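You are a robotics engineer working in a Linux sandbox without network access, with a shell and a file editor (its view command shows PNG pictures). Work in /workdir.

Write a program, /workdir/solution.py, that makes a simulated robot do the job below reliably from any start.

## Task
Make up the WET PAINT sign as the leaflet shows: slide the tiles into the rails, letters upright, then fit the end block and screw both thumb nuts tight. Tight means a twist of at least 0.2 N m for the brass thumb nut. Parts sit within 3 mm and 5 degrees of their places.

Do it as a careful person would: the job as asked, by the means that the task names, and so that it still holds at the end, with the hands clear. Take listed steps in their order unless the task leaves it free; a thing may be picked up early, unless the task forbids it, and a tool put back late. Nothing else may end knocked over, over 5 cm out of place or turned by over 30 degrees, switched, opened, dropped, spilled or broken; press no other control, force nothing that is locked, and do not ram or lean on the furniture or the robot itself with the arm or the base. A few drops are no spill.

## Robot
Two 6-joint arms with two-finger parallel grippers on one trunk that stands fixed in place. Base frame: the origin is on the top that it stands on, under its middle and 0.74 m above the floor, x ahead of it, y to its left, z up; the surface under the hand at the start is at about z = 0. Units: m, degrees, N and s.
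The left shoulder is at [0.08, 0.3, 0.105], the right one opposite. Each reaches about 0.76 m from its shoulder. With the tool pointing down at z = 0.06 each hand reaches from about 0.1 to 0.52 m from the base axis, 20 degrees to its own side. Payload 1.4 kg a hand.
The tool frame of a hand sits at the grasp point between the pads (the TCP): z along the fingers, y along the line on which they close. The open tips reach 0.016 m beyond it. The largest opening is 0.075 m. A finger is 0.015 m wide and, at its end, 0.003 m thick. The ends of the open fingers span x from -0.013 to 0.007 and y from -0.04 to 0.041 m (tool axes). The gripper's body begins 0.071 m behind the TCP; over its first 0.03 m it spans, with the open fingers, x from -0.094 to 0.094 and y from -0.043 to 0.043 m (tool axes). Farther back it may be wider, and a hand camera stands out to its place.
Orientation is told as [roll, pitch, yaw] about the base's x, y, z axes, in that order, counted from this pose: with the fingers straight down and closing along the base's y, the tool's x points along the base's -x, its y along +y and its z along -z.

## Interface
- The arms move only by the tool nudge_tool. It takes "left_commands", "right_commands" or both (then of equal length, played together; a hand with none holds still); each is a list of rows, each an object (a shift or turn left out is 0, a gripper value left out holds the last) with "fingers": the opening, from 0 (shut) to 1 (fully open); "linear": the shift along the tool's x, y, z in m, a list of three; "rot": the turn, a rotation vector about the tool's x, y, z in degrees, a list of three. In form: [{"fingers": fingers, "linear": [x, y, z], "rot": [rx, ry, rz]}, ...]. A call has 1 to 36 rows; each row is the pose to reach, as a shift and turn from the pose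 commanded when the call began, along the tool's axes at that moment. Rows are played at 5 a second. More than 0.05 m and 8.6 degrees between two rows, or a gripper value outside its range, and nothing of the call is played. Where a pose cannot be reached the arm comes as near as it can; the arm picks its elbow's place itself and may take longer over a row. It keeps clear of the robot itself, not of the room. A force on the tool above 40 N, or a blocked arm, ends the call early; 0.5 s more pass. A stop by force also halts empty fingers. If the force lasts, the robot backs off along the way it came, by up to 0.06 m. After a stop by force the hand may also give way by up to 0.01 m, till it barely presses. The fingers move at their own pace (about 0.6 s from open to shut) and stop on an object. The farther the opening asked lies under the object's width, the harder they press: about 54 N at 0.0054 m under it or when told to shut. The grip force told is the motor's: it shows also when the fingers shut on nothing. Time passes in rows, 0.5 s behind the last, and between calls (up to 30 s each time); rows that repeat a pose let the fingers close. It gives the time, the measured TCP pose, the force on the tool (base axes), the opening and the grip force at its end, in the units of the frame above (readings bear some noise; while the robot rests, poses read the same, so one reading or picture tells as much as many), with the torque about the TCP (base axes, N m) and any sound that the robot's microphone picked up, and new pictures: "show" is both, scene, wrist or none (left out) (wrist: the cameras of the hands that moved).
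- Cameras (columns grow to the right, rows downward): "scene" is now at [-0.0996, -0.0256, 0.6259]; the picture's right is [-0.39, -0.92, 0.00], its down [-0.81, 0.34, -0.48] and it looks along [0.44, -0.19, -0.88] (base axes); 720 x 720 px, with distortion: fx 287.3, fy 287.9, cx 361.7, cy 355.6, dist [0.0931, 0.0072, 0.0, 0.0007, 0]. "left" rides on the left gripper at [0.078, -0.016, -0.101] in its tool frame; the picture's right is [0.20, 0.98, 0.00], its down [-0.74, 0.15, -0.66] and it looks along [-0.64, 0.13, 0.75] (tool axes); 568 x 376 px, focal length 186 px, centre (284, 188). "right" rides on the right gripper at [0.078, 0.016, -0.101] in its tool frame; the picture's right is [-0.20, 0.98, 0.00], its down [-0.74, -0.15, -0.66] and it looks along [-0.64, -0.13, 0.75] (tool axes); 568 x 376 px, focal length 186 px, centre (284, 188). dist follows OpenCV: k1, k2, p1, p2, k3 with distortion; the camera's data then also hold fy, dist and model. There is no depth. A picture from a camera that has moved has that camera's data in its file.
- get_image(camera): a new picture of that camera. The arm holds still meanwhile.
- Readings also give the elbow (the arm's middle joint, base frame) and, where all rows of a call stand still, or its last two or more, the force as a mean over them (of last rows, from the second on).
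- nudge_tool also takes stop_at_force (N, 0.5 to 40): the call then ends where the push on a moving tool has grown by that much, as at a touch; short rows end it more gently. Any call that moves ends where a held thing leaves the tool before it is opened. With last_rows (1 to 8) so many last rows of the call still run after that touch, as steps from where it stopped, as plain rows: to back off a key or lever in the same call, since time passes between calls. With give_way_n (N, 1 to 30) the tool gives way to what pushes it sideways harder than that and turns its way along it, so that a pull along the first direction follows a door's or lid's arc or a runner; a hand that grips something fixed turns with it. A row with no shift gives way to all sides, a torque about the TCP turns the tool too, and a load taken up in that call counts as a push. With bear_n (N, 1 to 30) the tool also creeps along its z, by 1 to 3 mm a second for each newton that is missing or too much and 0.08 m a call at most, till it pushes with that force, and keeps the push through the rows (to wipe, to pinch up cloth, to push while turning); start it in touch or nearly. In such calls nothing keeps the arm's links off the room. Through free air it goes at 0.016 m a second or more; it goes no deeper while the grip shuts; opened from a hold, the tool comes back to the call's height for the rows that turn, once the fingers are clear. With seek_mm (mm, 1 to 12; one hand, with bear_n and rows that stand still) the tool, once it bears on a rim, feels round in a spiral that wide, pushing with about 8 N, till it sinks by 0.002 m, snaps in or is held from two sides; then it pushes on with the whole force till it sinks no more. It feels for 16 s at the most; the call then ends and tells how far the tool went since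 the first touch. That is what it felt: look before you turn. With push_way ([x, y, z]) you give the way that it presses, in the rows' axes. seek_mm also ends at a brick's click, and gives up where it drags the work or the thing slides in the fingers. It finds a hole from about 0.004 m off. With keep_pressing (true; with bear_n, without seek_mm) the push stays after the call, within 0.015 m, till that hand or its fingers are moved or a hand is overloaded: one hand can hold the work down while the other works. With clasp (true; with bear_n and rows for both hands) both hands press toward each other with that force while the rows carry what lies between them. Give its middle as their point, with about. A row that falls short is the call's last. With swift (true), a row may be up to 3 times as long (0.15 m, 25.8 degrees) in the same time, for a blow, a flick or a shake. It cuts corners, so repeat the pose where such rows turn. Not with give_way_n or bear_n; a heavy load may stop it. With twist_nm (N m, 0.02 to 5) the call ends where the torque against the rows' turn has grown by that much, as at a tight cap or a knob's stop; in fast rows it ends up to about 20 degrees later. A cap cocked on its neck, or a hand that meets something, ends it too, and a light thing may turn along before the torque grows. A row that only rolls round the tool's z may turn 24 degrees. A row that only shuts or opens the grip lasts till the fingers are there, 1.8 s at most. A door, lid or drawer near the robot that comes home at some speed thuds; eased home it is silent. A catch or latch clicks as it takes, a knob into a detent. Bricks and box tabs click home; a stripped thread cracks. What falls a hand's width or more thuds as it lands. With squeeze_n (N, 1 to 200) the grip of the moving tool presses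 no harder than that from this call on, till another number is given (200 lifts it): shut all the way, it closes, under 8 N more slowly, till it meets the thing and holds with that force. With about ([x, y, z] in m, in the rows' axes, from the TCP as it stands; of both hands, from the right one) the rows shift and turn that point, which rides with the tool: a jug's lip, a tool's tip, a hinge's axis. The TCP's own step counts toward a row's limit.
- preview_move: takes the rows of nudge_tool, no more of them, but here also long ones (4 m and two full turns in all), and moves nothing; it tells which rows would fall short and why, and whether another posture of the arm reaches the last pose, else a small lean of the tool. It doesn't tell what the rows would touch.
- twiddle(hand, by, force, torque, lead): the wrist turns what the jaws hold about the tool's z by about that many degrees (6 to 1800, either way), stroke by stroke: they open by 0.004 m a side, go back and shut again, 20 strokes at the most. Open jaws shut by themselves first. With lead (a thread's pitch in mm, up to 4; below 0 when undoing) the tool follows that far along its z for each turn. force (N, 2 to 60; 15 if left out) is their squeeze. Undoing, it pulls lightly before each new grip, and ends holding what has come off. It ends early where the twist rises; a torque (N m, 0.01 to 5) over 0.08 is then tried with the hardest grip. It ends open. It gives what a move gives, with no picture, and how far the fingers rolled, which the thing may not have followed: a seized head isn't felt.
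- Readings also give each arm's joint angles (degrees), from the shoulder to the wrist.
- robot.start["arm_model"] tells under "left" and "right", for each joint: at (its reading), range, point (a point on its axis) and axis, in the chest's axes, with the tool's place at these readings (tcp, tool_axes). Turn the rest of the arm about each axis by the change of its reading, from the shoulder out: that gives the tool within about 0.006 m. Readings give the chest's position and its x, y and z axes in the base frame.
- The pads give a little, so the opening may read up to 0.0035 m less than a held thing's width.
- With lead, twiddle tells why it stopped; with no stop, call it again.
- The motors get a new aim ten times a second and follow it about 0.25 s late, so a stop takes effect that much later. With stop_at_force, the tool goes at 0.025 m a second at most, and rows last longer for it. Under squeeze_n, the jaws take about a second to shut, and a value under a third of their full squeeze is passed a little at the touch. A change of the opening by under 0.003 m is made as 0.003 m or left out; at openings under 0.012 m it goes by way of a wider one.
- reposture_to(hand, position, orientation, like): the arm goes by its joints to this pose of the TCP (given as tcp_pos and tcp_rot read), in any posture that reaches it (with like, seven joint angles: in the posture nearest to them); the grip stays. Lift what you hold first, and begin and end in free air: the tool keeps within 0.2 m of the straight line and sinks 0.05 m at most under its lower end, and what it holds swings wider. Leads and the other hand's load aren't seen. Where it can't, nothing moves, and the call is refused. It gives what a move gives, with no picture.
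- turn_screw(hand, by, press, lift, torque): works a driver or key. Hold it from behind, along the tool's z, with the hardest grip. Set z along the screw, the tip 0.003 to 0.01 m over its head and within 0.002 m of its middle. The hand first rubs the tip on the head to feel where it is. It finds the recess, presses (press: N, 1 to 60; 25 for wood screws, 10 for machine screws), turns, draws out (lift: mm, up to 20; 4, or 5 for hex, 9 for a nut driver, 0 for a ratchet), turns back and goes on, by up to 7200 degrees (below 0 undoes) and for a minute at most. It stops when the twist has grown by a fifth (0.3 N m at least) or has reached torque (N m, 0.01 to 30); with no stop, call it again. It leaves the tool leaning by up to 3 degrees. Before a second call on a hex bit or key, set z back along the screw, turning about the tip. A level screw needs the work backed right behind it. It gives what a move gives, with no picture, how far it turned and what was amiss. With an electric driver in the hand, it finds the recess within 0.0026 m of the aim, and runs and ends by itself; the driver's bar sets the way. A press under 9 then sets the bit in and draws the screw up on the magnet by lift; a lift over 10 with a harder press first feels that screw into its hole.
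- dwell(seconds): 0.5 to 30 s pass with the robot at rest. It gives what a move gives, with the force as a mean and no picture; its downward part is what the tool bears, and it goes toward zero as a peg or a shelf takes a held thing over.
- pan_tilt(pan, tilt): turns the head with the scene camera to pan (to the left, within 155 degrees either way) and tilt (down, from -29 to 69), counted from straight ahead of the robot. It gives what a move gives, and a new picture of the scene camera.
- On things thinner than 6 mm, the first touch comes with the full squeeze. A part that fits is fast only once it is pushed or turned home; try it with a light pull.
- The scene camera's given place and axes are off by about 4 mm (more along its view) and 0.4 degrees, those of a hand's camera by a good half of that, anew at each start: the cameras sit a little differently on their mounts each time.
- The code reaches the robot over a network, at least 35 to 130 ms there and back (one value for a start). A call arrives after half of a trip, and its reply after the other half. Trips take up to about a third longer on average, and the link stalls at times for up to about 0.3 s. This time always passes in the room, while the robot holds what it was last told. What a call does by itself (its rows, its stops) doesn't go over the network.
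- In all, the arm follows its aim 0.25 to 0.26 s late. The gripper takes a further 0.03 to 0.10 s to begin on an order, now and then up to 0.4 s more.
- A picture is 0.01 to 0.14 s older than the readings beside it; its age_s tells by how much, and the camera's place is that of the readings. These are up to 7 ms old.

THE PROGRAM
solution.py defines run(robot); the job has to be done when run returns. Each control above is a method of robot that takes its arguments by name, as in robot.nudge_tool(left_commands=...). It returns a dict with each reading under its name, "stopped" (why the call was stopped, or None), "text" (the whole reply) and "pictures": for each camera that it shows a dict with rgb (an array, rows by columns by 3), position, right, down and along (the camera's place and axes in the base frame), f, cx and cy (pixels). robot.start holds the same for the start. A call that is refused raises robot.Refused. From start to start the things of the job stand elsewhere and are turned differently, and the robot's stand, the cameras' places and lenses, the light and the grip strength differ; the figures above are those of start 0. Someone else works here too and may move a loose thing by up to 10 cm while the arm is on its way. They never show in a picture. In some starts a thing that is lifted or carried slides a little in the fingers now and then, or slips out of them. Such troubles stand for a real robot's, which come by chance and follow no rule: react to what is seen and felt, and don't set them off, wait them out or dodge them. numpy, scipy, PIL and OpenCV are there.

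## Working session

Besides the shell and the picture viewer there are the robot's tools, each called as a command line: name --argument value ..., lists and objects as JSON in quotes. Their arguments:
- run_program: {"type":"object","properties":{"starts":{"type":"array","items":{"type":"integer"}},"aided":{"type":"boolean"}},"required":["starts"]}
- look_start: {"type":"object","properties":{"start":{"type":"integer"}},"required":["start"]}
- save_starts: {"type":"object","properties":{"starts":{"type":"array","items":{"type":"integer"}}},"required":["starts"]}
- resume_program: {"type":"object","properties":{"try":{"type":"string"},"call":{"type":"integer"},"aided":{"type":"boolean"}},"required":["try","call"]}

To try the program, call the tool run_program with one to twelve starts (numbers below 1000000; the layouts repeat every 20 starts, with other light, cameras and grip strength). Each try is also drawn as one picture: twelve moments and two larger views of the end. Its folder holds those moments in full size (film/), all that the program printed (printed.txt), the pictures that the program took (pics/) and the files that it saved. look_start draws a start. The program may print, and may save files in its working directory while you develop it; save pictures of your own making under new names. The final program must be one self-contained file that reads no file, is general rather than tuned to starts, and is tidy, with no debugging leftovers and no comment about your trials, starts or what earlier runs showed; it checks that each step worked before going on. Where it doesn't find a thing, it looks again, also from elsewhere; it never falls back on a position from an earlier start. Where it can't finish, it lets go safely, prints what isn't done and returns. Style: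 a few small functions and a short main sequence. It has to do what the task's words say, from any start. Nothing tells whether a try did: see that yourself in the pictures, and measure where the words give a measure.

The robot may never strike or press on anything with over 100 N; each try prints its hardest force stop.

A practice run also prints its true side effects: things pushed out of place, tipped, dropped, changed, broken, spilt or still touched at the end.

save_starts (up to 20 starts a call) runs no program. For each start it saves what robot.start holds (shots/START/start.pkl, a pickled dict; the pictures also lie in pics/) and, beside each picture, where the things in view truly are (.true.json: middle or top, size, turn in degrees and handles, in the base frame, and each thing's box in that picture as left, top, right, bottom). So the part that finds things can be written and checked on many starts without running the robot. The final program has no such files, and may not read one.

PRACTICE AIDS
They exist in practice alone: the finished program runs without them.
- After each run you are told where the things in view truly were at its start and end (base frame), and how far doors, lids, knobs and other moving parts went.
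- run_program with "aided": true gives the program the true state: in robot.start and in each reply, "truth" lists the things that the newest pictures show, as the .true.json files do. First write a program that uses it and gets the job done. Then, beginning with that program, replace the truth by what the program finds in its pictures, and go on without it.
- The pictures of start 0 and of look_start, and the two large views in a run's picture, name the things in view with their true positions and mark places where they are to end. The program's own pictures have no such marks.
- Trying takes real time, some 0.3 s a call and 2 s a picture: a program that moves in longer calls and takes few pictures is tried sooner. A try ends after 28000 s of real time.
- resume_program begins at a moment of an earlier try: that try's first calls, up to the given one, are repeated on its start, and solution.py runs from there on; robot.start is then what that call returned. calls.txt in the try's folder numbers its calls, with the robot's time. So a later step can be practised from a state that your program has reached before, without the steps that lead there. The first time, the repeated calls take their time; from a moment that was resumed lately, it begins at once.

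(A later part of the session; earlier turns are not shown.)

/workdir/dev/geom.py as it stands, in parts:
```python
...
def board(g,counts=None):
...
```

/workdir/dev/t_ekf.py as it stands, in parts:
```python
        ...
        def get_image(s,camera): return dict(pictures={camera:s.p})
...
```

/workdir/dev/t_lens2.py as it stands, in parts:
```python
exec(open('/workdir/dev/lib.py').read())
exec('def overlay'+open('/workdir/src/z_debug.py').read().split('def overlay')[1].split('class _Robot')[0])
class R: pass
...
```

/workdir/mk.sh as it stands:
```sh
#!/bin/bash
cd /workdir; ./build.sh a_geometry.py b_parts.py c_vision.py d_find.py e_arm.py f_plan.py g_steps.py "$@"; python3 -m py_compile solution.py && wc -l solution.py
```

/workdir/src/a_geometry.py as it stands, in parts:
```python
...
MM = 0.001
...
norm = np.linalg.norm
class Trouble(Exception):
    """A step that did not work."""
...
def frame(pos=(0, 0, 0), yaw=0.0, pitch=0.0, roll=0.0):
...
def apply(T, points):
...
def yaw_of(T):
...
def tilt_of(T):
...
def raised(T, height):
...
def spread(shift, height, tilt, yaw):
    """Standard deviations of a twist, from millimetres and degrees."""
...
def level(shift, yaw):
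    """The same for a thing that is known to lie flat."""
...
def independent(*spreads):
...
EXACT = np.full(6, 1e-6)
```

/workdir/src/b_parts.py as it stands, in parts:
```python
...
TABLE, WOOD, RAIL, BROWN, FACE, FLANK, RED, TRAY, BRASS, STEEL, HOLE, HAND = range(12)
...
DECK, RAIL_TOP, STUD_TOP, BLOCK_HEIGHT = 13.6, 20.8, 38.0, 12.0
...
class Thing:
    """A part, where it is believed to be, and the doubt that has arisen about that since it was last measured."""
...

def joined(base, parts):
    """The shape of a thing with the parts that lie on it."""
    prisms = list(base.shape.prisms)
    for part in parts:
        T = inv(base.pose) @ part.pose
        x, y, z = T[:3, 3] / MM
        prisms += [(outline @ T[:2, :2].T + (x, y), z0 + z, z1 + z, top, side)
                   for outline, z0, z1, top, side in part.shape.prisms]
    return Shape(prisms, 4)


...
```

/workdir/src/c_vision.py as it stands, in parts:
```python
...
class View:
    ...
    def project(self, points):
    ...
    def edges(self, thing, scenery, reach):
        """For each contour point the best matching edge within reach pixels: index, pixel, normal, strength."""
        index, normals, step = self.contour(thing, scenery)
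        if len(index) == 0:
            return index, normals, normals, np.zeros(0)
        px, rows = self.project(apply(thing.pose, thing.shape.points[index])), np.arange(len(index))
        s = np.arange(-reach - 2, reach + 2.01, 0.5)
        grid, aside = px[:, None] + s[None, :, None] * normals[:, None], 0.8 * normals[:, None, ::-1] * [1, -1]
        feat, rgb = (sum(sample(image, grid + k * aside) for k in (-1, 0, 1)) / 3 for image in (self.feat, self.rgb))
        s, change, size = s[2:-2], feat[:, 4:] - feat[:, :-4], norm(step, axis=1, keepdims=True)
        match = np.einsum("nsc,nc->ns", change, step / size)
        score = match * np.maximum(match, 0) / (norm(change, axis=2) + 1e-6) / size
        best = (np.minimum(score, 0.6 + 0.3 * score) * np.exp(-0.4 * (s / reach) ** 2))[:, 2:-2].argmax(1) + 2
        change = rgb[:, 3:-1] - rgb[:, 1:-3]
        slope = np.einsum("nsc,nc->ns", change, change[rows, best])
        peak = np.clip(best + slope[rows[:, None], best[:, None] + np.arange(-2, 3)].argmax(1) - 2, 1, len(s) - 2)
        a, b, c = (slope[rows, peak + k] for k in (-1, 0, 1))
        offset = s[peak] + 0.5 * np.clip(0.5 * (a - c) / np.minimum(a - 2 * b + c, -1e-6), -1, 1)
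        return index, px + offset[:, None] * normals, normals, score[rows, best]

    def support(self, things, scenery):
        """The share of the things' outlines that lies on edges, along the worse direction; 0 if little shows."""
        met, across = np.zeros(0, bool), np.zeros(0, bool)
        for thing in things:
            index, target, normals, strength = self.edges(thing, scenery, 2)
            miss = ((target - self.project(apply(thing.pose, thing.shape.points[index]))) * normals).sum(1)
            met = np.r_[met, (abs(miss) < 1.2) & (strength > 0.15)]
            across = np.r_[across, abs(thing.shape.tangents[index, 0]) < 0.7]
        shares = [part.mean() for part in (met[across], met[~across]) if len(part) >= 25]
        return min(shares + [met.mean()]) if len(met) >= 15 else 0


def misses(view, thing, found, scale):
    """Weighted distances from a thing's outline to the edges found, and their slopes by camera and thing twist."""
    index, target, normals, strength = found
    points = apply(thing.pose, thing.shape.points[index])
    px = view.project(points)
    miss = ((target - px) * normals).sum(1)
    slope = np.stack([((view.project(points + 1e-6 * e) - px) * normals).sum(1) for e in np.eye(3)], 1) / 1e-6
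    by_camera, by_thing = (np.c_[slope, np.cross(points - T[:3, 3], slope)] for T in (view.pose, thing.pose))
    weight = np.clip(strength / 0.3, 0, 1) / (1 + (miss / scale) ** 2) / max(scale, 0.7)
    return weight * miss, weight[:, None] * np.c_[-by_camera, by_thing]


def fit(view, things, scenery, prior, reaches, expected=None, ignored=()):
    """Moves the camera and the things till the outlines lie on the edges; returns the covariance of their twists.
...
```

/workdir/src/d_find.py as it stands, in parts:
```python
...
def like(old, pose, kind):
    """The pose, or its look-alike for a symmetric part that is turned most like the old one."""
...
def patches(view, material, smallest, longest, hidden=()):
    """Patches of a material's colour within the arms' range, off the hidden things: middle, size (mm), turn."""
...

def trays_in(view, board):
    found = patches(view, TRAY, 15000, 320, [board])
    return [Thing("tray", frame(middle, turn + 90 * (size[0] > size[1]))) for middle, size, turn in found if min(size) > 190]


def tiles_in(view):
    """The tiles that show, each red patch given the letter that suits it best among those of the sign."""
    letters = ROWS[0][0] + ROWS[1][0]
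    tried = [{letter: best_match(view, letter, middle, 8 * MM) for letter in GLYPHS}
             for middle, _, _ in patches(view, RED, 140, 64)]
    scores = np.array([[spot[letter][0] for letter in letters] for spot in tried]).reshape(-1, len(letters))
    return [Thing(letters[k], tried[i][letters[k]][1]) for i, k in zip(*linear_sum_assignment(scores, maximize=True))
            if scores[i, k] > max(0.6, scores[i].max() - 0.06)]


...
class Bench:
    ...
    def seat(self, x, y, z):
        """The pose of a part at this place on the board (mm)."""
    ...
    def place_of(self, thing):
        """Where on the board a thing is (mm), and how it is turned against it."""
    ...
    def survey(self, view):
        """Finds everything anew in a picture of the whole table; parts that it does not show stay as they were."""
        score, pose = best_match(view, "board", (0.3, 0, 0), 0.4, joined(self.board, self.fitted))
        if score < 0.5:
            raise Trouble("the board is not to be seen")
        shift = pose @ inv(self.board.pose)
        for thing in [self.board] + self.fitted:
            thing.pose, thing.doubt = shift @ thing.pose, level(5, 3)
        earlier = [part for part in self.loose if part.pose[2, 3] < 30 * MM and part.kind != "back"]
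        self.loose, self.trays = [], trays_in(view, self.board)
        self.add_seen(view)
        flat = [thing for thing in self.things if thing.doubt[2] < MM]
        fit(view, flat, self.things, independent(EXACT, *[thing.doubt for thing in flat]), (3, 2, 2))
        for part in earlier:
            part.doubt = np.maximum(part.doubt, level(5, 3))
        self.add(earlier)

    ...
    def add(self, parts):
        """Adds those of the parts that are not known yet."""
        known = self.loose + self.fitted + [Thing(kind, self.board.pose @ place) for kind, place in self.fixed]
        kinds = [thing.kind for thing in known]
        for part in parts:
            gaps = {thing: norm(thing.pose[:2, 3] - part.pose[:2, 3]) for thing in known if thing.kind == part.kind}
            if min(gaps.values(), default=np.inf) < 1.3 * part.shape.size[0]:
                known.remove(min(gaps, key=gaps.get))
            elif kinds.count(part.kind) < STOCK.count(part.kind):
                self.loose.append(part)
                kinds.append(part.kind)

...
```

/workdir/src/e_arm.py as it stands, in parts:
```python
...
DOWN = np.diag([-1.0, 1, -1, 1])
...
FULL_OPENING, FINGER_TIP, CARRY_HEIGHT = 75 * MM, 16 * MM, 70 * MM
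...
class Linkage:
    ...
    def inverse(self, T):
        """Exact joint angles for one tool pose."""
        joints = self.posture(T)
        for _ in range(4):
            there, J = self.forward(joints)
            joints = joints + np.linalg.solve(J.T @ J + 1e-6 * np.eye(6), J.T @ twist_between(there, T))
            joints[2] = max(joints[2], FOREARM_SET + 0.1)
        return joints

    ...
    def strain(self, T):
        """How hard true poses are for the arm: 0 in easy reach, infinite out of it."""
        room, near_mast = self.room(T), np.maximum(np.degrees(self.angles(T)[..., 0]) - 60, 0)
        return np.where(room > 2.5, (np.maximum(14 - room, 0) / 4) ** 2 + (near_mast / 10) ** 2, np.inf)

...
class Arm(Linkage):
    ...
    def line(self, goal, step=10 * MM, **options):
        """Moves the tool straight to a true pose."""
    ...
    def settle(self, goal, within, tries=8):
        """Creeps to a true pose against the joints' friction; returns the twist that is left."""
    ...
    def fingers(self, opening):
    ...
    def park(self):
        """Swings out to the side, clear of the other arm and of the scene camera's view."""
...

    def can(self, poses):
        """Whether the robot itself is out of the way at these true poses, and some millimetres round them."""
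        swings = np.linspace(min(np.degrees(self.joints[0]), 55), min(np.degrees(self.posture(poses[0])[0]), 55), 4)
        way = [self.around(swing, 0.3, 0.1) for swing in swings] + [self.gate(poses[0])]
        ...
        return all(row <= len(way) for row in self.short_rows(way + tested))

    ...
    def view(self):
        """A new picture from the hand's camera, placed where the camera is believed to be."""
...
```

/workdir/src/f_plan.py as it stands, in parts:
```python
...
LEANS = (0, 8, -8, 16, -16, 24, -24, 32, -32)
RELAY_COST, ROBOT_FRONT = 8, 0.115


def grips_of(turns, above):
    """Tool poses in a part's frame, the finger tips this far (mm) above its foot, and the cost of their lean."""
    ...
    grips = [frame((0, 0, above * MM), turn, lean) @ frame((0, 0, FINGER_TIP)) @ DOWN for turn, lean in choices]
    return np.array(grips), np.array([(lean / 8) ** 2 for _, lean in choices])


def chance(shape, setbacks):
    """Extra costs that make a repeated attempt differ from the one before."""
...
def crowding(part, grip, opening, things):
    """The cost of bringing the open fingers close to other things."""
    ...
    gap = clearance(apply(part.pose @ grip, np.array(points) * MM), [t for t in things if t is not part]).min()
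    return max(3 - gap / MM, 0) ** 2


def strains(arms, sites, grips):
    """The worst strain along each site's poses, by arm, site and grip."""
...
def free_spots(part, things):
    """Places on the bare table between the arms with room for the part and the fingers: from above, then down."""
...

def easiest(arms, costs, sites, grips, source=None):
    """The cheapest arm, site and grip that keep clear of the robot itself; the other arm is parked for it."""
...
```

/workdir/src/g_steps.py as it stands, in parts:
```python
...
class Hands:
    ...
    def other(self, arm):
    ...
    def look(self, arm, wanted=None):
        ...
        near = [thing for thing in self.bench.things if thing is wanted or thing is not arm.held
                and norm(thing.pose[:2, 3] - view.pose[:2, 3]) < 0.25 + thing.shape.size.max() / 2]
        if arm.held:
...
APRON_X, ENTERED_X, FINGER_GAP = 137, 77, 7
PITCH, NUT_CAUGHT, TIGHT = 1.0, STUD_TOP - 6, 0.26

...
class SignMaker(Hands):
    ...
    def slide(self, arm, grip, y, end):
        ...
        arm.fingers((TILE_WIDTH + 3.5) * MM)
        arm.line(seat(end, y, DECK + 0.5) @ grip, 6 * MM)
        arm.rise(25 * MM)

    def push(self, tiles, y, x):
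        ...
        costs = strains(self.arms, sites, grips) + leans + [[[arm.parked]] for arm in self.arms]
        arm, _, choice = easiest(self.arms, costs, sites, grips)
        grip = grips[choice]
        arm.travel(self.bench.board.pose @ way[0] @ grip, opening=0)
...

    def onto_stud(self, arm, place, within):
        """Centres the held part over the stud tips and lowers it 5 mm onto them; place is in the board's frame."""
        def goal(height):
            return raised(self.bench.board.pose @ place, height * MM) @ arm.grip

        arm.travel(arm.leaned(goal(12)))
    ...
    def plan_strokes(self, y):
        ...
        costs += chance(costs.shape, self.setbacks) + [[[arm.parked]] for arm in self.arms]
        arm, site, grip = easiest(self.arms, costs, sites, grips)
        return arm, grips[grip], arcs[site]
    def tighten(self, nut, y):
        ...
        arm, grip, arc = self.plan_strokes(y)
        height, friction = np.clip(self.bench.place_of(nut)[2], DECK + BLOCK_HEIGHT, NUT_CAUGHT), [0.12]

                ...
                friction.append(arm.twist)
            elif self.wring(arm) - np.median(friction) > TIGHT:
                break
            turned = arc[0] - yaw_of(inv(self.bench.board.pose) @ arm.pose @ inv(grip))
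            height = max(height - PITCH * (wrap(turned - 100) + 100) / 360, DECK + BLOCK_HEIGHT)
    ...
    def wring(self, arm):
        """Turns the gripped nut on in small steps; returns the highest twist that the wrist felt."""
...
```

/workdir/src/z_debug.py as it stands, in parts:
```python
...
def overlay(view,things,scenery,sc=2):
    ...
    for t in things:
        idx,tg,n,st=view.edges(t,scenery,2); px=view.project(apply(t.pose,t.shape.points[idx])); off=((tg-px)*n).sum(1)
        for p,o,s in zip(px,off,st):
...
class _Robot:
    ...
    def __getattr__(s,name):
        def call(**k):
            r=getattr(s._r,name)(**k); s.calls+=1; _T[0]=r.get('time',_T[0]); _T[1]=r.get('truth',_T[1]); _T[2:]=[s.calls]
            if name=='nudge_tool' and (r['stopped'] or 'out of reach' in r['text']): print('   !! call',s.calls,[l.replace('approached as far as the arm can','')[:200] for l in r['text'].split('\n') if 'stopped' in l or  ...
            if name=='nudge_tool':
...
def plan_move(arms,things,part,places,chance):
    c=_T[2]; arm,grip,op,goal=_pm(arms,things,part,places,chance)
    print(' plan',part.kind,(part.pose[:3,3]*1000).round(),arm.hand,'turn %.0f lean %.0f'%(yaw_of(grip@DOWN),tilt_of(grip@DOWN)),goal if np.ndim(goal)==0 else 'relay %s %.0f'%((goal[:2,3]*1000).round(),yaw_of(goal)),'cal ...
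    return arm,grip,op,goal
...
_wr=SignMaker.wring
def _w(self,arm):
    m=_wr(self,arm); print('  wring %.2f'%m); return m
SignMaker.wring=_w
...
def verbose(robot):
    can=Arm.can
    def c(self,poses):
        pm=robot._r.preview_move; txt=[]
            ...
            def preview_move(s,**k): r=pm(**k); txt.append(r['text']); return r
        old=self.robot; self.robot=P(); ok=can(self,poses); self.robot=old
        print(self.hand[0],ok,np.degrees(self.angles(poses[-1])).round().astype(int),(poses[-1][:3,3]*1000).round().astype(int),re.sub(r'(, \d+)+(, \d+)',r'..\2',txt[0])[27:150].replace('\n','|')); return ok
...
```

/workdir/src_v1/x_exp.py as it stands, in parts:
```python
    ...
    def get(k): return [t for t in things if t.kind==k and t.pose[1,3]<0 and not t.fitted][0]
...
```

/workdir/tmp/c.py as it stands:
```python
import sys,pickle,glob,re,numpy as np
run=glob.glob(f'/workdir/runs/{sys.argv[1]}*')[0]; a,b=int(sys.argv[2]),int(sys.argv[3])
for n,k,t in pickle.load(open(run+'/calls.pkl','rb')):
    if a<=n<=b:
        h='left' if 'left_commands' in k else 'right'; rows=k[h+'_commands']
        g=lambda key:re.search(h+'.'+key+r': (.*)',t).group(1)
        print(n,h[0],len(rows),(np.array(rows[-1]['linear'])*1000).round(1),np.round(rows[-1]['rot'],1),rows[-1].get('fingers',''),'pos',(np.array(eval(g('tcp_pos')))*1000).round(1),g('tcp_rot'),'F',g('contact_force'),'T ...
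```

resume_program --try "027_start116" --call 840

```text
start 116: the program ran to its end; ended at 1724 s after 2 calls; force stops 0; side effects: lb nut0 is still touched; picture: runs/028_start116/film.png
truly, at the start (base frame, m): railed sign board middle [0.254, 0.107, 0.019], turned 6.0 degrees; diamond tile middle [0.395, 0.39, 0.011], turned -98.0 degrees; letter w tile middle [0.408, -0.219, 0.011], turned -91.0 degrees; letter e tile middle [0.322, 0.491, 0.011], turned -98.0 degrees; diamond tile middle [0.321, -0.293, 0.011], turned -91.0 degrees; letter p tile middle [0.236, 0.502, 0.011], turned -98.0 degrees; letter a tile middle [0.407, -0.294, 0.011], turned -91.0 degrees; letter i tile middle [0.407, 0.479, 0.011], turned -98.0 degrees; letter n tile middle [0.31, 0.402, 0.011], turned -98.0 degrees; letter t tile middle [0.322, -0.218, 0.011], turned -91.0 degrees; end block middle [0.35, -0.37, 0.01], turned -91.0 degrees; brass thumb nut middle [0.256, -0.228, 0.011], turned 74.0 degrees; brass thumb nut middle [0.096, -0.106, 0.007], turned -44.0 degrees; end block tray middle [0.321, -0.296, 0.007], turned -91.0 degrees; tile tray middle [0.316, 0.446, 0.007], turned -98.0 degrees; orange t-shirt middle [0.297, -0.54, 0.035], its own corners (two of the hem, then the upper outer ends) [[0.216, -0.535, 0.002], [0.292, -0.517, 0.001], [0.313, -0.638, 0.001], [0.236, -0.467, 0.003]], the middle of its top edge [0.389, -0.593, 0.002], 17% lying open
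truly, at the end (base frame, m): railed sign board middle [0.255, 0.107, 0.019], turned 6.0 degrees; diamond tile middle [0.163, 0.134, 0.021], turned 6.0 degrees; letter w tile middle [0.206, 0.138, 0.021], turned 6.0 degrees; letter e tile middle [0.25, 0.143, 0.021], turned 6.0 degrees; letter t tile middle [0.294, 0.147, 0.021], turned 6.0 degrees; diamond tile middle [0.338, 0.152, 0.021], turned 6.0 degrees; letter p tile middle [0.17, 0.062, 0.021], turned 6.0 degrees; letter a tile middle [0.214, 0.067, 0.021], turned 6.0 degrees; letter i tile middle [0.258, 0.072, 0.021], turned 6.0 degrees; letter n tile middle [0.301, 0.076, 0.021], turned 6.0 degrees; letter t tile middle [0.345, 0.081, 0.021], turned 6.0 degrees; end block middle [0.391, 0.121, 0.02], turned -174.0 degrees; brass thumb nut middle [0.401, 0.051, 0.045], turned 21.0 degrees; brass thumb nut middle [0.383, 0.195, 0.033], turned -138.0 degrees; wet paint sign leaflet middle [0.605, 0.031, 0.133], turned -89.0 degrees; end block tray middle [0.321, -0.296, 0.007], turned -91.0 degrees
```

```bash
cd /workdir && grep -v '^left\|^chest' runs/028_start116/out.txt | cut -c1-400; python3 tmp/o.py 028_start116 2.0 1 200,100,200,160 1; cp tmp/v.png tmp/v1.png; python3 tmp/o.py 027_start116 2.0 3 220,130,130,110 153 154 155 157 158 159
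```

```text
[399.9  46.3  58.9]
   !! odd 1 ['the right tool went since the first touch: [0.0003, 0.0003, 0.0]']
time: 1724.2
right_tcp_pos: [0.3988, 0.0479, 0.0578]
right_tcp_rot: [-1.7, -18.9, 68.7]
right_contact_force: [-3.4, -3.3, 4.6]
right_mean force: [-0.2, -0.15, 7.97]
right_wrist_torque: [0.02, -0.01, -0.07]
right_grip_width: 0.0254
right_grip_force: 50.9
right_joint angles: [45.7, 42.2, 0.0, 61.8, 57.9, 84.3, -21.8]
right_elbow: [0.198, -0.159, 0.301]
right joints allow a turn about the tool's z of: [140.0, -100.0]
the right tool went since the first touch: [0.0003, 0.0003, 0.0]
head pan, tilt: [-20.0, 62.1]
[398.8  47.9  57.8]
END t=1724 calls 2 real 19
```

View /workdir/tmp/v.png

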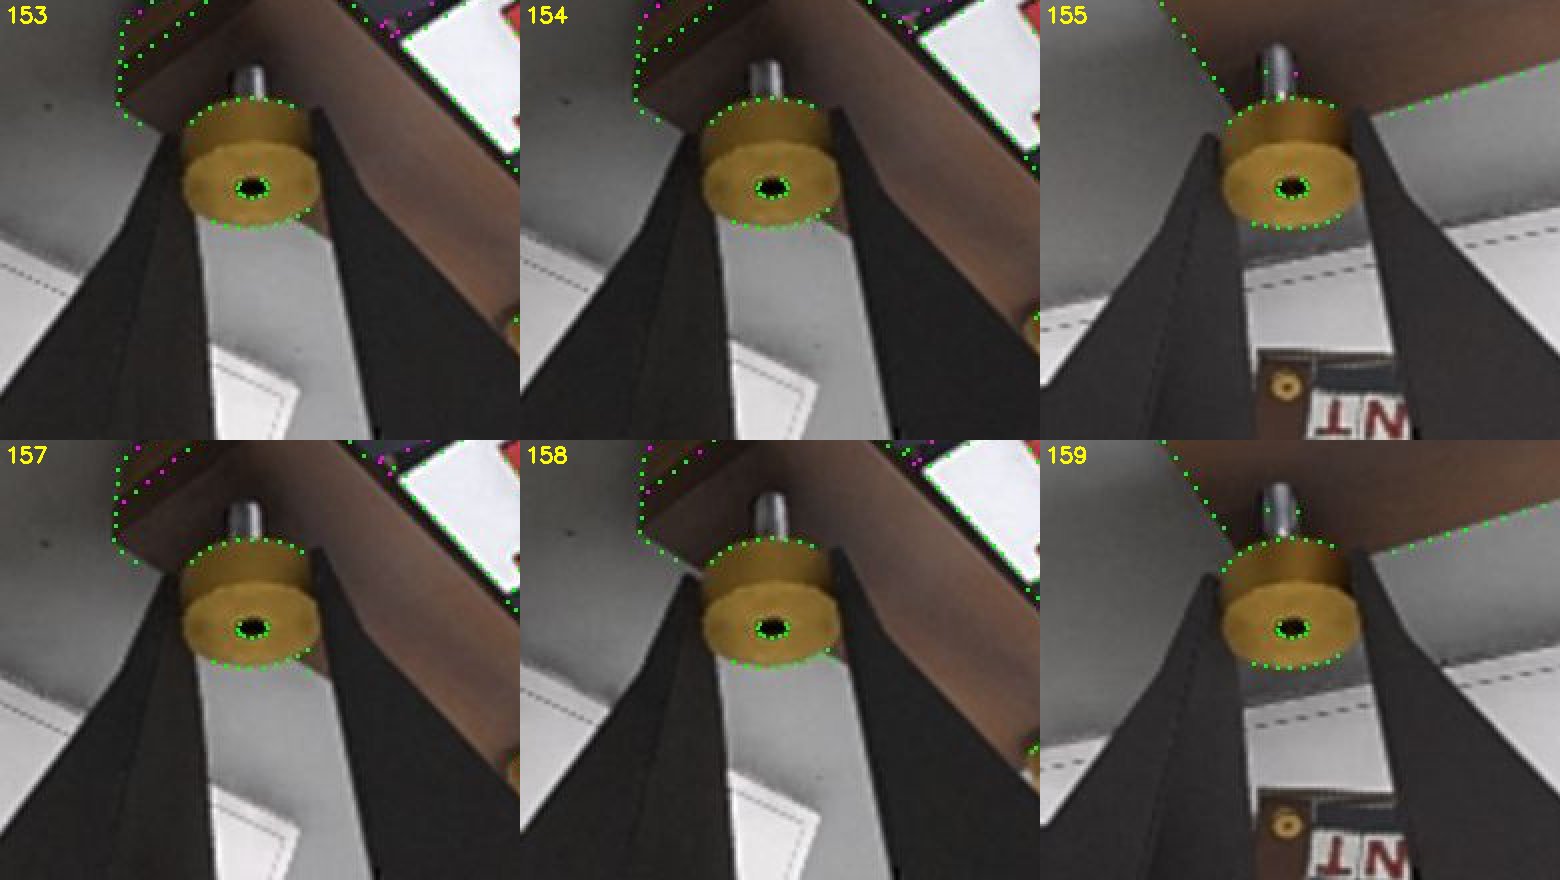

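```bash
cd /workdir && cat > src/z_t.py <<'E'

def _run(robot):
    r=robot.get_image(camera='right'); r2=robot.get_image(camera='scene')
    T={}
    for x in r['truth']+r2['truth']:
        if any(k in x['name'] for k in('nut','board','end block')) and 'tray' not in x['name']: print(x['name'],x['centre'],x['yaw'],x.get('foot_top_z'),{k:v for k,v in x.items() if k not in('name','centre','yaw','foot_top_z','box')})
    pickle.dump(r,open('r.pkl','wb'))
E
./mk.sh z_debug.py z_t.py
```

```text
1524 solution.py
```

resume_program --try "027_start116" --call 835 --aided true

```text
start 116: the program ran to its end; ended at 1702 s after 2 calls; force stops 0; side effects: lb nut0 is still touched; picture: runs/029_start116/film.png
truly, at the start (base frame, m): railed sign board middle [0.254, 0.107, 0.019], turned 6.0 degrees; diamond tile middle [0.395, 0.39, 0.011], turned -98.0 degrees; letter w tile middle [0.408, -0.219, 0.011], turned -91.0 degrees; letter e tile middle [0.322, 0.491, 0.011], turned -98.0 degrees; diamond tile middle [0.321, -0.293, 0.011], turned -91.0 degrees; letter p tile middle [0.236, 0.502, 0.011], turned -98.0 degrees; letter a tile middle [0.407, -0.294, 0.011], turned -91.0 degrees; letter i tile middle [0.407, 0.479, 0.011], turned -98.0 degrees; letter n tile middle [0.31, 0.402, 0.011], turned -98.0 degrees; letter t tile middle [0.322, -0.218, 0.011], turned -91.0 degrees; end block middle [0.35, -0.37, 0.01], turned -91.0 degrees; brass thumb nut middle [0.256, -0.228, 0.011], turned 74.0 degrees; brass thumb nut middle [0.096, -0.106, 0.007], turned -44.0 degrees; end block tray middle [0.321, -0.296, 0.007], turned -91.0 degrees; tile tray middle [0.316, 0.446, 0.007], turned -98.0 degrees; orange t-shirt middle [0.297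, -0.54, 0.035], its own corners (two of the hem, then the upper outer ends) [[0.216, -0.535, 0.002], [0.292, -0.517, 0.001], [0.313, -0.638, 0.001], [0.236, -0.467, 0.003]], the middle of its top edge [0.389, -0.593, 0.002], 17% lying open
truly, at the end (base frame, m): railed sign board middle [0.255, 0.107, 0.019], turned 6.0 degrees; diamond tile middle [0.163, 0.134, 0.021], turned 6.0 degrees; letter w tile middle [0.206, 0.138, 0.021], turned 6.0 degrees; letter e tile middle [0.25, 0.143, 0.021], turned 6.0 degrees; letter t tile middle [0.294, 0.147, 0.021], turned 6.0 degrees; diamond tile middle [0.338, 0.152, 0.021], turned 6.0 degrees; letter p tile middle [0.17, 0.062, 0.021], turned 6.0 degrees; letter a tile middle [0.214, 0.067, 0.021], turned 6.0 degrees; letter i tile middle [0.258, 0.072, 0.021], turned 6.0 degrees; letter n tile middle [0.301, 0.076, 0.021], turned 6.0 degrees; letter t tile middle [0.345, 0.081, 0.021], turned 6.0 degrees; end block middle [0.391, 0.121, 0.02], turned -174.0 degrees; brass thumb nut middle [0.4, 0.05, 0.045], turned 21.0 degrees; brass thumb nut middle [0.383, 0.195, 0.033], turned -138.0 degrees; wet paint sign leaflet middle [0.605, 0.031, 0.133], turned -89.0 degrees; end block tray middle [0.321, -0.296, 0.007], turned -91.0 degrees
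```

```bash
cd /workdir && cat runs/029_start116/out.txt | cut -c1-300; cp runs/029_start116/r.pkl tmp/r116.pkl
```

```text
railed sign board [0.255, 0.107, 0.019] 6.0 [0.0, 0.038] {'size': [0.322, 0.176, 0.038], 'tilt': 0}
end block [0.391, 0.121, 0.02] -174.0 [0.014, 0.026] {'size': [0.049, 0.176, 0.012], 'tilt': 0}
brass thumb nut [0.4, 0.05, 0.045] 21.0 [0.038, 0.053] {'size': [0.027, 0.027, 0.014], 'tilt': 1}
brass thumb nut [0.383, 0.195, 0.033] -138.0 [0.026, 0.04] {'size': [0.027, 0.027, 0.014], 'tilt': 0}
railed sign board [0.255, 0.107, 0.019] 6.0 [0.0, 0.038] {'size': [0.322, 0.176, 0.038], 'tilt': 0}
end block [0.391, 0.121, 0.02] -174.0 [0.014, 0.026] {'size': [0.049, 0.176, 0.012], 'tilt': 0}
brass thumb nut [0.4, 0.05, 0.045] 21.0 [0.038, 0.053] {'size': [0.027, 0.027, 0.014], 'tilt': 1}
brass thumb nut [0.383, 0.195, 0.033] -138.0 [0.026, 0.04] {'size': [0.027, 0.027, 0.014], 'tilt': 0}
END t=0 calls 2 real 2
```

```bash
cd /workdir && python3 tmp/o.py 027_start103 1.0 3 160,80,260,220 53 56 101;  python3 tmp/c.py 027_start103 260 268; python3 tmp/c.py 027_start103 685 693
```

```text
260 l 3 [-0.3  4.6 20.4] [-0.1  0.1  0.2]  pos [321.8 393.   40.5] [1.2, -3.9, -0.8] F [-0.4, -1.4, 1.0] T [-0.01, 0.05, 0.04] 0.075
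262 l 1 [0.7 1.  3.9] [ 0.1  0.3 -0. ]  pos [320.8 393.7  35.1] [1.0, -3.3, -0.7] F [-2.2, 0.2, 1.4] T [0.0, 0.04, 0.0] 0.075
263 l 2 [ 0.8 -0.5 10.9] [-0.1 -0.3 -0.2]  pos [321.7 394.5  28.4] [1.2, -3.7, -0.7] F [2.4, 1.4, 4.5] T [-0.17, 0.07, 0.05] 0.075
264 l 1 [ 0.4 -0.3  1.1] [0.1 0.1 0.1]  pos [321.7 394.   28.2] [1.1, -3.7, -0.8] F [1.1, -0.3, 4.9] T [-0.13, 0.07, 0.03] 0.075
265 l 1 [0.4 0.1 0.2] [-0.   0.1 -0. ]  pos [321.6 394.1  28.3] [1.2, -3.8, -0.8] F [1.7, 0.8, 5.2] T [-0.21, 0.14, 0.05] 0.075
266 l 1 [ 0.3  0.1 -0.1] [ 0.1  0.2 -0. ]  pos [321.4 394.6  28.2] [1.0, -3.7, -0.6] F [2.0, -0.5, 3.2] T [-0.14, 0.09, 0.05] 0.075
267 l 1 [ 0.1 -0.4  0.1] [-0.1  0.1  0.2]  pos [321.7 393.6  28.2] [1.1, -3.7, -0.9] F [1.5, -0.1, 4.4] T [-0.17, 0.08, 0.01] 0.075
268 l 1 [ 0.  0. -0.] [-0. -0. -0.] 1.0 pos [321.7 393.6  28.2] [1.1, -3.7, -0.9] F [0.9, 1.1, 4.0] T [-0.16, 0.07, 0.07] 0.075
685 l 3 [-2.1 -0.  20.8] [-0.2 -0.1  0.2]  pos [154.6 125.5  39.1] [-3.8, -2.4, -2.4] F [-1.2, 3.0, 0.8] T [0.08, 0.09, -0.05] 0.075
687 l 1 [-0.4  1.8  3.2] [-0.1 -0.1 -0.2]  pos [155.6 127.6  35.6] [-3.8, -2.4, -2.2] F [0.1, -0.9, 0.5] T [0.03, 0.06, 0.01] 0.075
688 l 3 [ 0.9 -0.3 11.7] [0.1 0.1 0. ]  pos [154.7 127.5  32.8] [-3.9, -2.3, -2.5] F [-0.3, 3.5, 10.6] T [-0.25, -0.09, 0.02] 0.0747
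689 l 1 [-0.7 -0.7 -3.2] [-0.2 -0.2 -0.2]  pos [153.7 129.6  30.2] [-3.5, -2.3, -2.3] F [0.7, 2.8, 1.7] T [0.02, 0.11, -0.05] 0.075
690 l 1 [-1.4 -2.2  2.8] [ 0.2 -0.2 -0.1]  pos [154.  128.8  29.8] [-3.4, -2.2, -2.4] F [1.1, 2.3, 7.6] T [-0.44, -0.13, 0.1] 0.0746
691 l 1 [-1.2 -1.2  0.5] [ 0.3 -0.3 -0.1]  pos [154.1 128.8  29.7] [-3.5, -2.1, -2.4] F [-1.6, 3.8, 8.1] T [-0.19, -0.08, 0.0] 0.0747
692 l 1 [-1.   0.   0.2] [ 0.2 -0.4 -0.1]  pos [154.3 129.   29.8] [-3.4, -2.2, -2.4] F [-0.9, 3.5, 8.4] T [-0.22, -0.07, -0.01] 0.0747
693 l 1 [0. 0. 0.] [-0.  0. -0.] 1.0 pos [154.3 129.   29.8] [-3.4, -2.2, -2.4] F [-0.1, 3.1, 8.5] T [-0.21, -0.1, 0.04] 0.0747
```

View /workdir/tmp/v.png

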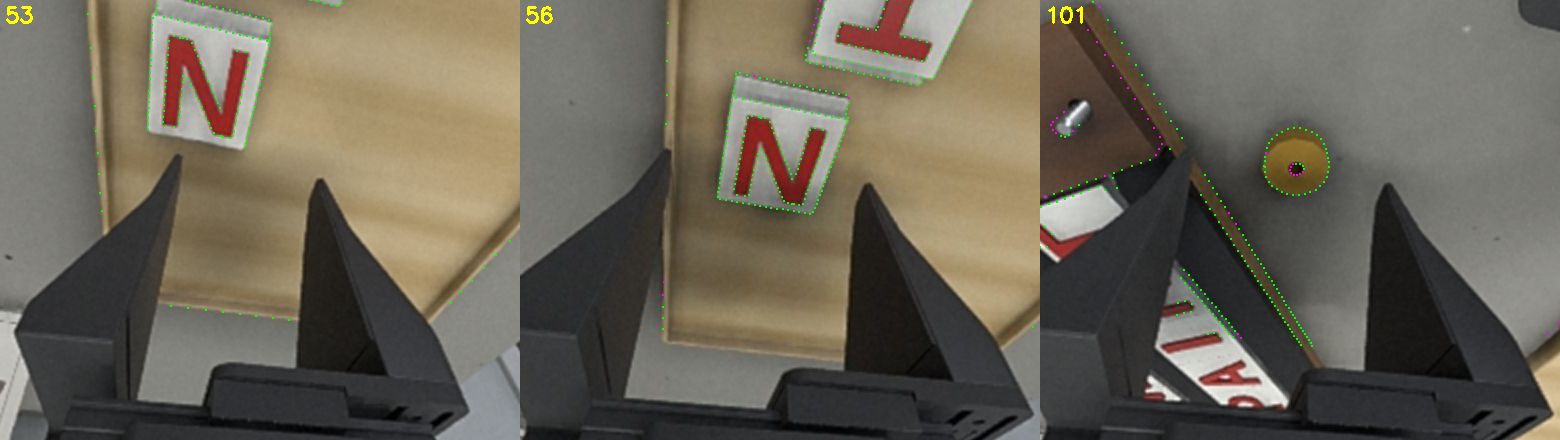

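```bash
cd /workdir && cp -r src src_v2 && python3 - <<'E'
p='src/f_plan.py'; s=open(p).read()
s=s.replace("return max(3 - gap / MM, 0) ** 2","return max(5 - gap / MM, 0) ** 2 / 2")
s=s[:s.index('def easiest(')]+'''def easiest(arms, costs, sites, grips, width, source=None, openings=None):
    """The cheapest arm, site and grip that keep clear of the robot itself; the other arm is parked for it.

    The fingers are width apart at the sites. Choices that turn out to be barred there become infinite in costs.
    """
    known, doubts = {}, np.zeros_like(costs)

    def can(arm, poses, opening):
        key = arm.hand, poses.tobytes(), opening
        if key not in known:
            known[key] = arm.can(poses, opening)
        return known[key]

    while np.isfinite(costs.min()) and len(known) < 200:
        a, site, grip = np.unravel_index((costs + doubts).argmin(), costs.shape)
        arms[1 - a].park()
        if source is not None and not can(arms[a], source @ grips[grip], openings[grip]):
            costs[a, :, grip] = np.inf
        elif not can(arms[a], sites[site] @ grips[grip], width):
            costs[a, site, (grips == grips[grip]).all((1, 2))] = np.inf
            doubts[a, site] += 0.3
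        else:
            return arms[a], site, grip
        doubts[a] += 0.3
    raise Trouble("no hand reaches the place")


def plan_move(arms, things, part, places, setbacks):
    """Arm, grip and opening that take a part to one of the places, or to a spot from which a hand can.

    Also returns the index of that place or the pose of that spot. After setbacks the choice varies.
    """
    turns = {"nut": range(0, 360, 30), "block": (90, 270)}.get(part.kind, range(0, 360, 90))
    grips, leans = grips_of(turns, 5.5 if part.kind in ("nut", "block") else 4.5)
    width, fitting = part.shape.size[0], across(grips) | (part.kind == "nut")
    source = np.array([raised(part.pose, 15 * MM), part.pose])
    take = strains(arms, source[None], grips) + leans + np.where(fitting, 0, 3)
    sites, put = places, strains(arms, places, grips) + np.where(fitting, leans, np.inf)
    if setbacks or (take + put).min() > 1:
        finisher, place, last = easiest(arms, put, places, grips, width)
        spots, k = free_spots(part, things), arms.index(finisher)
        there = strains(arms, spots, grips)
        onward = there[k, :, last, None] + put[k, place, last] + leans[last] + RELAY_COST
        sites, put = np.concatenate([places, spots]), np.concatenate([put, there + leans + onward], 1)
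    openings = np.minimum(np.where(fitting, *part.shape.size[:2])[:, None] + PLAY, FULL_OPENING).ravel()
    grips, costs = grips.repeat(len(PLAY), 0), (take + put).repeat(len(PLAY), 2)
    costs += [crowding(part, *choice, things) + k % len(PLAY) for k, choice in enumerate(zip(grips, openings))]
    costs += chance((2, 1, len(grips)), setbacks)
    arm, site, grip = easiest(arms, costs, sites, grips, width, source, openings)
    return arm, grips[grip], openings[grip], (site if site < len(places) else sites[site, 1])
'''
s=s.replace('RELAY_COST, ROBOT_FRONT = 8, 0.115','RELAY_COST, ROBOT_FRONT = 8, 0.115\nPLAY = np.array([16, 8, 50]) * MM')
s=s.replace("(lean / 8) ** 2 for","(lean / 10) ** 2 for")
open(p,'w').write(s)

p='src/e_arm.py'; s=open(p).read()
s=s.replace('''        return np.where(room > 2.5, (np.maximum(14 - room, 0) / 4) ** 2 + (near_mast / 10) ** 2, np.inf)''',
'''        near_foot = np.maximum(0.18 - norm(T[..., :2, 3] - self.base, axis=-1), 0)
        cost = (np.maximum(14 - room, 0) / 4) ** 2 + (near_mast / 10) ** 2 + (near_foot / 0.04) ** 2
        return np.where(room > 2.5, cost, np.inf)''')
s=s.replace('''    def can(self, poses):
        """Whether the robot itself is out of the way at these true poses, and some millimetres round them."""
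''','''    def can(self, poses, opening):
        """Whether the robot itself is out of the way at these true poses, and some millimetres round them."""
        if abs(self.opening - opening) > 5 * MM:
            self.fingers(opening)
''')
open(p,'w').write(s)

p='src/g_steps.py'; s=open(p).read()
s=s.replace("easiest(self.arms, costs, sites, grips)\n        grip = grips[choice]","easiest(self.arms, costs, sites, grips, 0)\n        grip = grips[choice]")
s=s.replace("arm, site, grip = easiest(self.arms, costs, sites, grips)","arm, site, grip = easiest(self.arms, costs, sites, grips, NUT_OPENING)")
s=s.replace("42 * MM","NUT_OPENING")
s=s.replace("PITCH, NUT_CAUGHT, TIGHT = 1.0, STUD_TOP - 6, 0.26","PITCH, NUT_CAUGHT, NUT_OPENING, TIGHT = 1.0, STUD_TOP - 6, 42 * MM, 0.24\nFEELERS = np.array([(0, 0, 0), (1.7, 0, 0), (-1.7, 0, 0), (0, 1.4, 0), (0, -1.4, 0)]) * MM")
s=s.replace('''        arm.line(seat(end, y, DECK + 0.5) @ grip, 6 * MM)
''','''        arm.line(seat(end, y, DECK + 0.5) @ grip, 6 * MM)
        arm.settle(seat(end, y, DECK + 0.5) @ grip, spread(4, 4, 4, 4), 2)
''')
s=s.replace('''    def onto_stud(self, arm, place, within):
        """Centres the held part over the stud tips and lowers it 5 mm onto them; place is in the board's frame."""
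        def goal(height):
            return raised(self.bench.board.pose @ place, height * MM) @ arm.grip
''','''    def onto_stud(self, arm, place, aside, within):
        """Centres the held part over the stud tips and lowers it 5 mm onto them.

        place is in the board's frame; aside shifts it along the tool's axes, to feel for the hole.
        """
        def goal(height):
            return raised(self.bench.board.pose @ place, height * MM) @ arm.grip @ frame(aside)
''')
s=s.replace('''        for _ in range(4):
            self.onto_stud(arm, place[0], spread(0.35, 1, 0.7, 0.2))''','''        for aside in FEELERS:
            self.onto_stud(arm, place[0], 0.6 * aside, spread(0.35, 1, 0.7, 0.2))''')
s=s.replace('''        for _ in range(4):
            self.onto_stud(arm, top, spread(0.4, 1, 1, 2))''','''        for aside in FEELERS:
            self.onto_stud(arm, top, aside, spread(0.4, 1, 1, 2))''')
s=s.replace('''            elif self.wring(arm) - np.median(friction) > TIGHT:
                break
''','''            elif self.wring(arm) - np.median(friction) > TIGHT and (proofs := proofs + 1) == 2:
                break
''')
s=s.replace("height, friction = np.clip(self.bench.place_of(nut)[2], DECK + BLOCK_HEIGHT, NUT_CAUGHT), [0.12]","height, friction, proofs = np.clip(self.bench.place_of(nut)[2], DECK + BLOCK_HEIGHT, NUT_CAUGHT), [0.12], 0")
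open(p,'w').write(s)

p='src/c_vision.py'; s=open(p).read()
s=s.replace('''        """For each contour point the best matching edge within reach pixels: index, pixel, normal, strength."""''','''        """For each contour point the best edge within reach pixels: index, pixel, normal, strength, contrast due."""''')
s=s.replace("return index, normals, normals, np.zeros(0)","return index, normals, normals, np.zeros(0), np.zeros(0)")
s=s.replace("normals, normals, score[rows, best]","XX")
s=s.replace("return index, px + offset[:, None] * normals, normals, score[rows, best]","return index, px + offset[:, None] * normals, normals, score[rows, best], size[:, 0]")
old=s[s.index('        met, across = np.zeros(0, bool)'):s.index('def misses(')]
s=s.replace(old,'''        marks = [np.zeros((3, 0))]
        for thing in things:
            index, target, normals, strength, contrast = self.edges(thing, scenery, 2)
            miss = ((target - self.project(apply(thing.pose, thing.shape.points[index]))) * normals).sum(1)
            marks.append([(abs(miss) < 1.2) & (strength > 0.15), abs(thing.shape.tangents[index, 0]) < 0.7, contrast])
        met, across, contrast = np.hstack(marks)
        groups = [group for group in (across == 0, across == 1) if group.sum() >= 25] + [across >= 0]
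        return min(np.average(met[k], weights=np.minimum(contrast[k], 0.7)) for k in groups) if len(met) >= 15 else 0


''')
s=s.replace("index, target, normals, strength = found","index, target, normals, strength, _ = found")
open(p,'w').write(s)

p='src/d_find.py'; s=open(p).read()
old=s[s.index('def trays_in('):s.index('def tiles_in(')]
s=s.replace(old,'''def trays_in(view, board, earlier):
    """The trays, each where it suits the picture better: at its patch of colour, or where it was before."""
    trays = earlier + [Thing("tray", frame(middle, turn + 90 * (size[0] > size[1])))
                       for middle, size, turn in patches(view, TRAY, 15000, 320, [board]) if min(size) > 190]
    for tray in trays:
        tray.doubt = level(5, 3)
        fit(view, [tray], [tray], independent(EXACT, tray.doubt), (4, 3))
    trays.sort(key=lambda tray: -view.support([tray], [tray]))
    return [tray for k, tray in enumerate(trays) if all(apart(tray, better) > 0.2 for better in trays[:k])]


''')
s=s.replace("trays_in(view, self.board)","trays_in(view, self.board, self.trays)")
s=s.replace("gaps = {thing: norm(thing.pose[:2, 3] - part.pose[:2, 3]) for","gaps = {thing: apart(thing, part) for")
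s=s.replace('''        for part in earlier:
            part.doubt = np.maximum(part.doubt, level(5, 3))
''','''        for old in earlier:
            old.doubt = np.maximum(old.doubt, level(5, 3))
            for part in self.loose:
                if part.kind == old.kind and apart(part, old) < 30 * MM:
                    part.pose = like(old.pose, part.pose, part.kind)
''')
open(p,'w').write(s)
p='src/b_parts.py'; s=open(p).read()
s=s.replace('''def joined(base, parts):''','''def apart(one, other):
    return norm(one.pose[:2, 3] - other.pose[:2, 3])


def joined(base, parts):''')
open(p,'w').write(s)
p='src/g_steps.py'; s=open(p).read()
s=s.replace("and norm(thing.pose[:2, 3] - view.pose[:2, 3]) < 0.25","and apart(thing, view) < 0.25")
open(p,'w').write(s)
p='src/z_debug.py'; s=open(p).read()
s=s.replace("idx,tg,n,st=view.edges","idx,tg,n,st,_=view.edges")
s=s.replace("def c(self,poses):","def c(self,poses,op):").replace("ok=can(self,poses)","ok=can(self,poses,op)")
s=s.replace("'turn %.0f lean %.0f'%(yaw_of(grip@DOWN),tilt_of(grip@DOWN))","'turn %.0f lean %.0f op %.0f'%(yaw_of(grip@DOWN),tilt_of(grip@DOWN),op*1000)")
s=s.replace("            if name=='nudge_tool' and (r['stopped'] or 'out of reach' in r['text']): print('   !! call',s.calls,[l.replace('approached as far as the arm can','')[:200]","            if name=='nudge_tool' and (r['stopped'] and 'torque grew' not in r['stopped'] or 'out of reach' in r['text']): print('   !! call',s.calls,[l.replace('approached as far as the arm can','').replace('the arm would meet ','')[:200]")
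s=s.replace("m=_wr(self,arm); print('  wring %.2f'%m)","m=_wr(self,arm); print('  wring %.2f'%m)")
open(p,'w').write(s)
E
./mk.sh z_debug.py; cat dev/t_ekf.py | head -60; cat dev/t_find.py
```

```text
1545 solution.py
exec(open('/workdir/dev/lib.py').read())
import copy
fresh='fresh' in sys.argv
for d in sorted(glob.glob('/workdir/runs/017*')):
    E=pickle.load(open(d+'/exp.pkl','rb')); _,cams=pickle.load(open(d+'/cams.pkl','rb')); truth={c['read'].tobytes():c for c in cams}
    class R:
        start=dict(E['start'],pictures={'left':None,'right':None})
        def get_image(s,camera): return dict(pictures={camera:s.p})
    r=R(); Arm.find_lens=lambda s,p:np.eye(4)
    arms={h:Arm(r,h) for h in('left','right')}; bench=Bench(); bench.survey(View(E['scene']['pictures']['scene'])); B=Belief(list(arms.values())); P0={t:(t.pose,t.doubt) for t in bench.things}
    print(d); t0=time.time()
    for e in E['log']:
        a=arms[e['hand']]; r.p=dict(e['pic']); r.p['rgb']=cv2.imdecode(r.p['rgb'],1)
        if fresh:
            B=Belief(list(arms.values()))
            for t in P0: t.pose,t.doubt=P0[t]
        a.take(e['reply']); v=a.view(); p0=a.pose
        near=[t for t in bench.things if norm(t.pose[:2,3]-v.pose[:2,3])<.25+t.shape.size.max()/2]
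        for eff in range(3):
            ok=B.measure(a,v,near,None,eff)
            if ok: break
        c=truth.get(e['read'].tobytes()); err=fmt(twist_between(c['true'],a.pose)) if c else None
        if fresh:
            if not ok or c and (abs(err)>[8,8,5,1.5,1.5,1.5]).any() or eff: print(e['hand'][0],ok,eff,'%.2f'%v.support(near,near),fmt(twist_between(p0,a.pose)),err, '%.2f'%c['sup'] if c else None)
        else: print(e['hand'][0],ok,eff,'%.2f'%v.support(near,near),fmt(twist_between(p0,a.pose)),'rest',fmt(a.rest),'err',err)
    print(time.time()-t0,[np.r_[np.degrees(a.errors[:6]),fmt(a.errors[6:12]),fmt(a.errors[12:])] for a in arms.values()])
    if not fresh: break
import sys,pickle,glob,time
exec(''.join(open('/workdir/src/'+f).read() for f in ('a_geometry.py','b_parts.py','c_vision.py','d_find.py')))
def kind(n): return 'board' if 'board' in n else 'tray' if 'tray' in n else 'block' if n=='end block' else 'nut' if 'nut' in n else ('*' if 'diamond' in n else n.split()[1].upper()) if 'tile' in n else None
rs=[(f[18:25],pickle.load(open(f,'rb'))[0][1]) for f in sorted(glob.glob('/workdir/runs/013*/log.pkl'))]
if len(sys.argv)>1:
    import json; rs=[]
    for n in range(20):
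        r=pickle.load(open(f'/workdir/shots/{n}/start.pkl','rb')); r['truth']=json.load(open(glob.glob(f'/workdir/shots/{n}/pics/*scene.true.json')[0]))['things']; rs.append((n,r))
for f,r in rs:
    v=View(r['pictures']['scene']); T=[(kind(x['name']),x) for x in r['truth']]
    def err(k,p):
        c=[x for kk,x in T if kk==k]
        if not c: return '?'
        x=min(c,key=lambda x:norm(x['centre'][:2]-p[:2,3])); return '%d/%d%s'%(norm(x['centre'][:2]-p[:2,3])*1000,wrap(yaw_of(p)-x['yaw'],{'nut':1,'tray':180,'block':180}.get(k,360)),'' if abs(p[2,3]-x['foot_top_z'][0])<1e-3 else 'Z')
    t0=time.time(); b=Bench()
    try: b.survey(v)
    except Trouble as e: print(f,e); continue
    print(f,len(b.things),len([k for k,_ in T if k]),' '.join('%s:%s'%(t.kind,err(t.kind,t.pose)) for t in b.things),'(%.1fs)'%(time.time()-t0))
```

```bash
cd /workdir && sed -i 's/if setbacks or (take + put).min() > 1:/if setbacks or (take + put).min() > 2:/' src/f_plan.py && ./mk.sh z_debug.py && python3 dev/t_find.py | cut -c1-220
```

```text
1545 solution.pyTraceback (most recent call last):
  File "/workdir/dev/t_find.py", line 16, in <module>
    try: b.survey(v)
         ~~~~~~~~^^^
  File "<string>", line 525, in survey
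  File "<string>", line 463, in trays_in
  File "<string>", line 366, in fit
  File "<string>", line 332, in edges
NameError: name 'XX' is not defined
```

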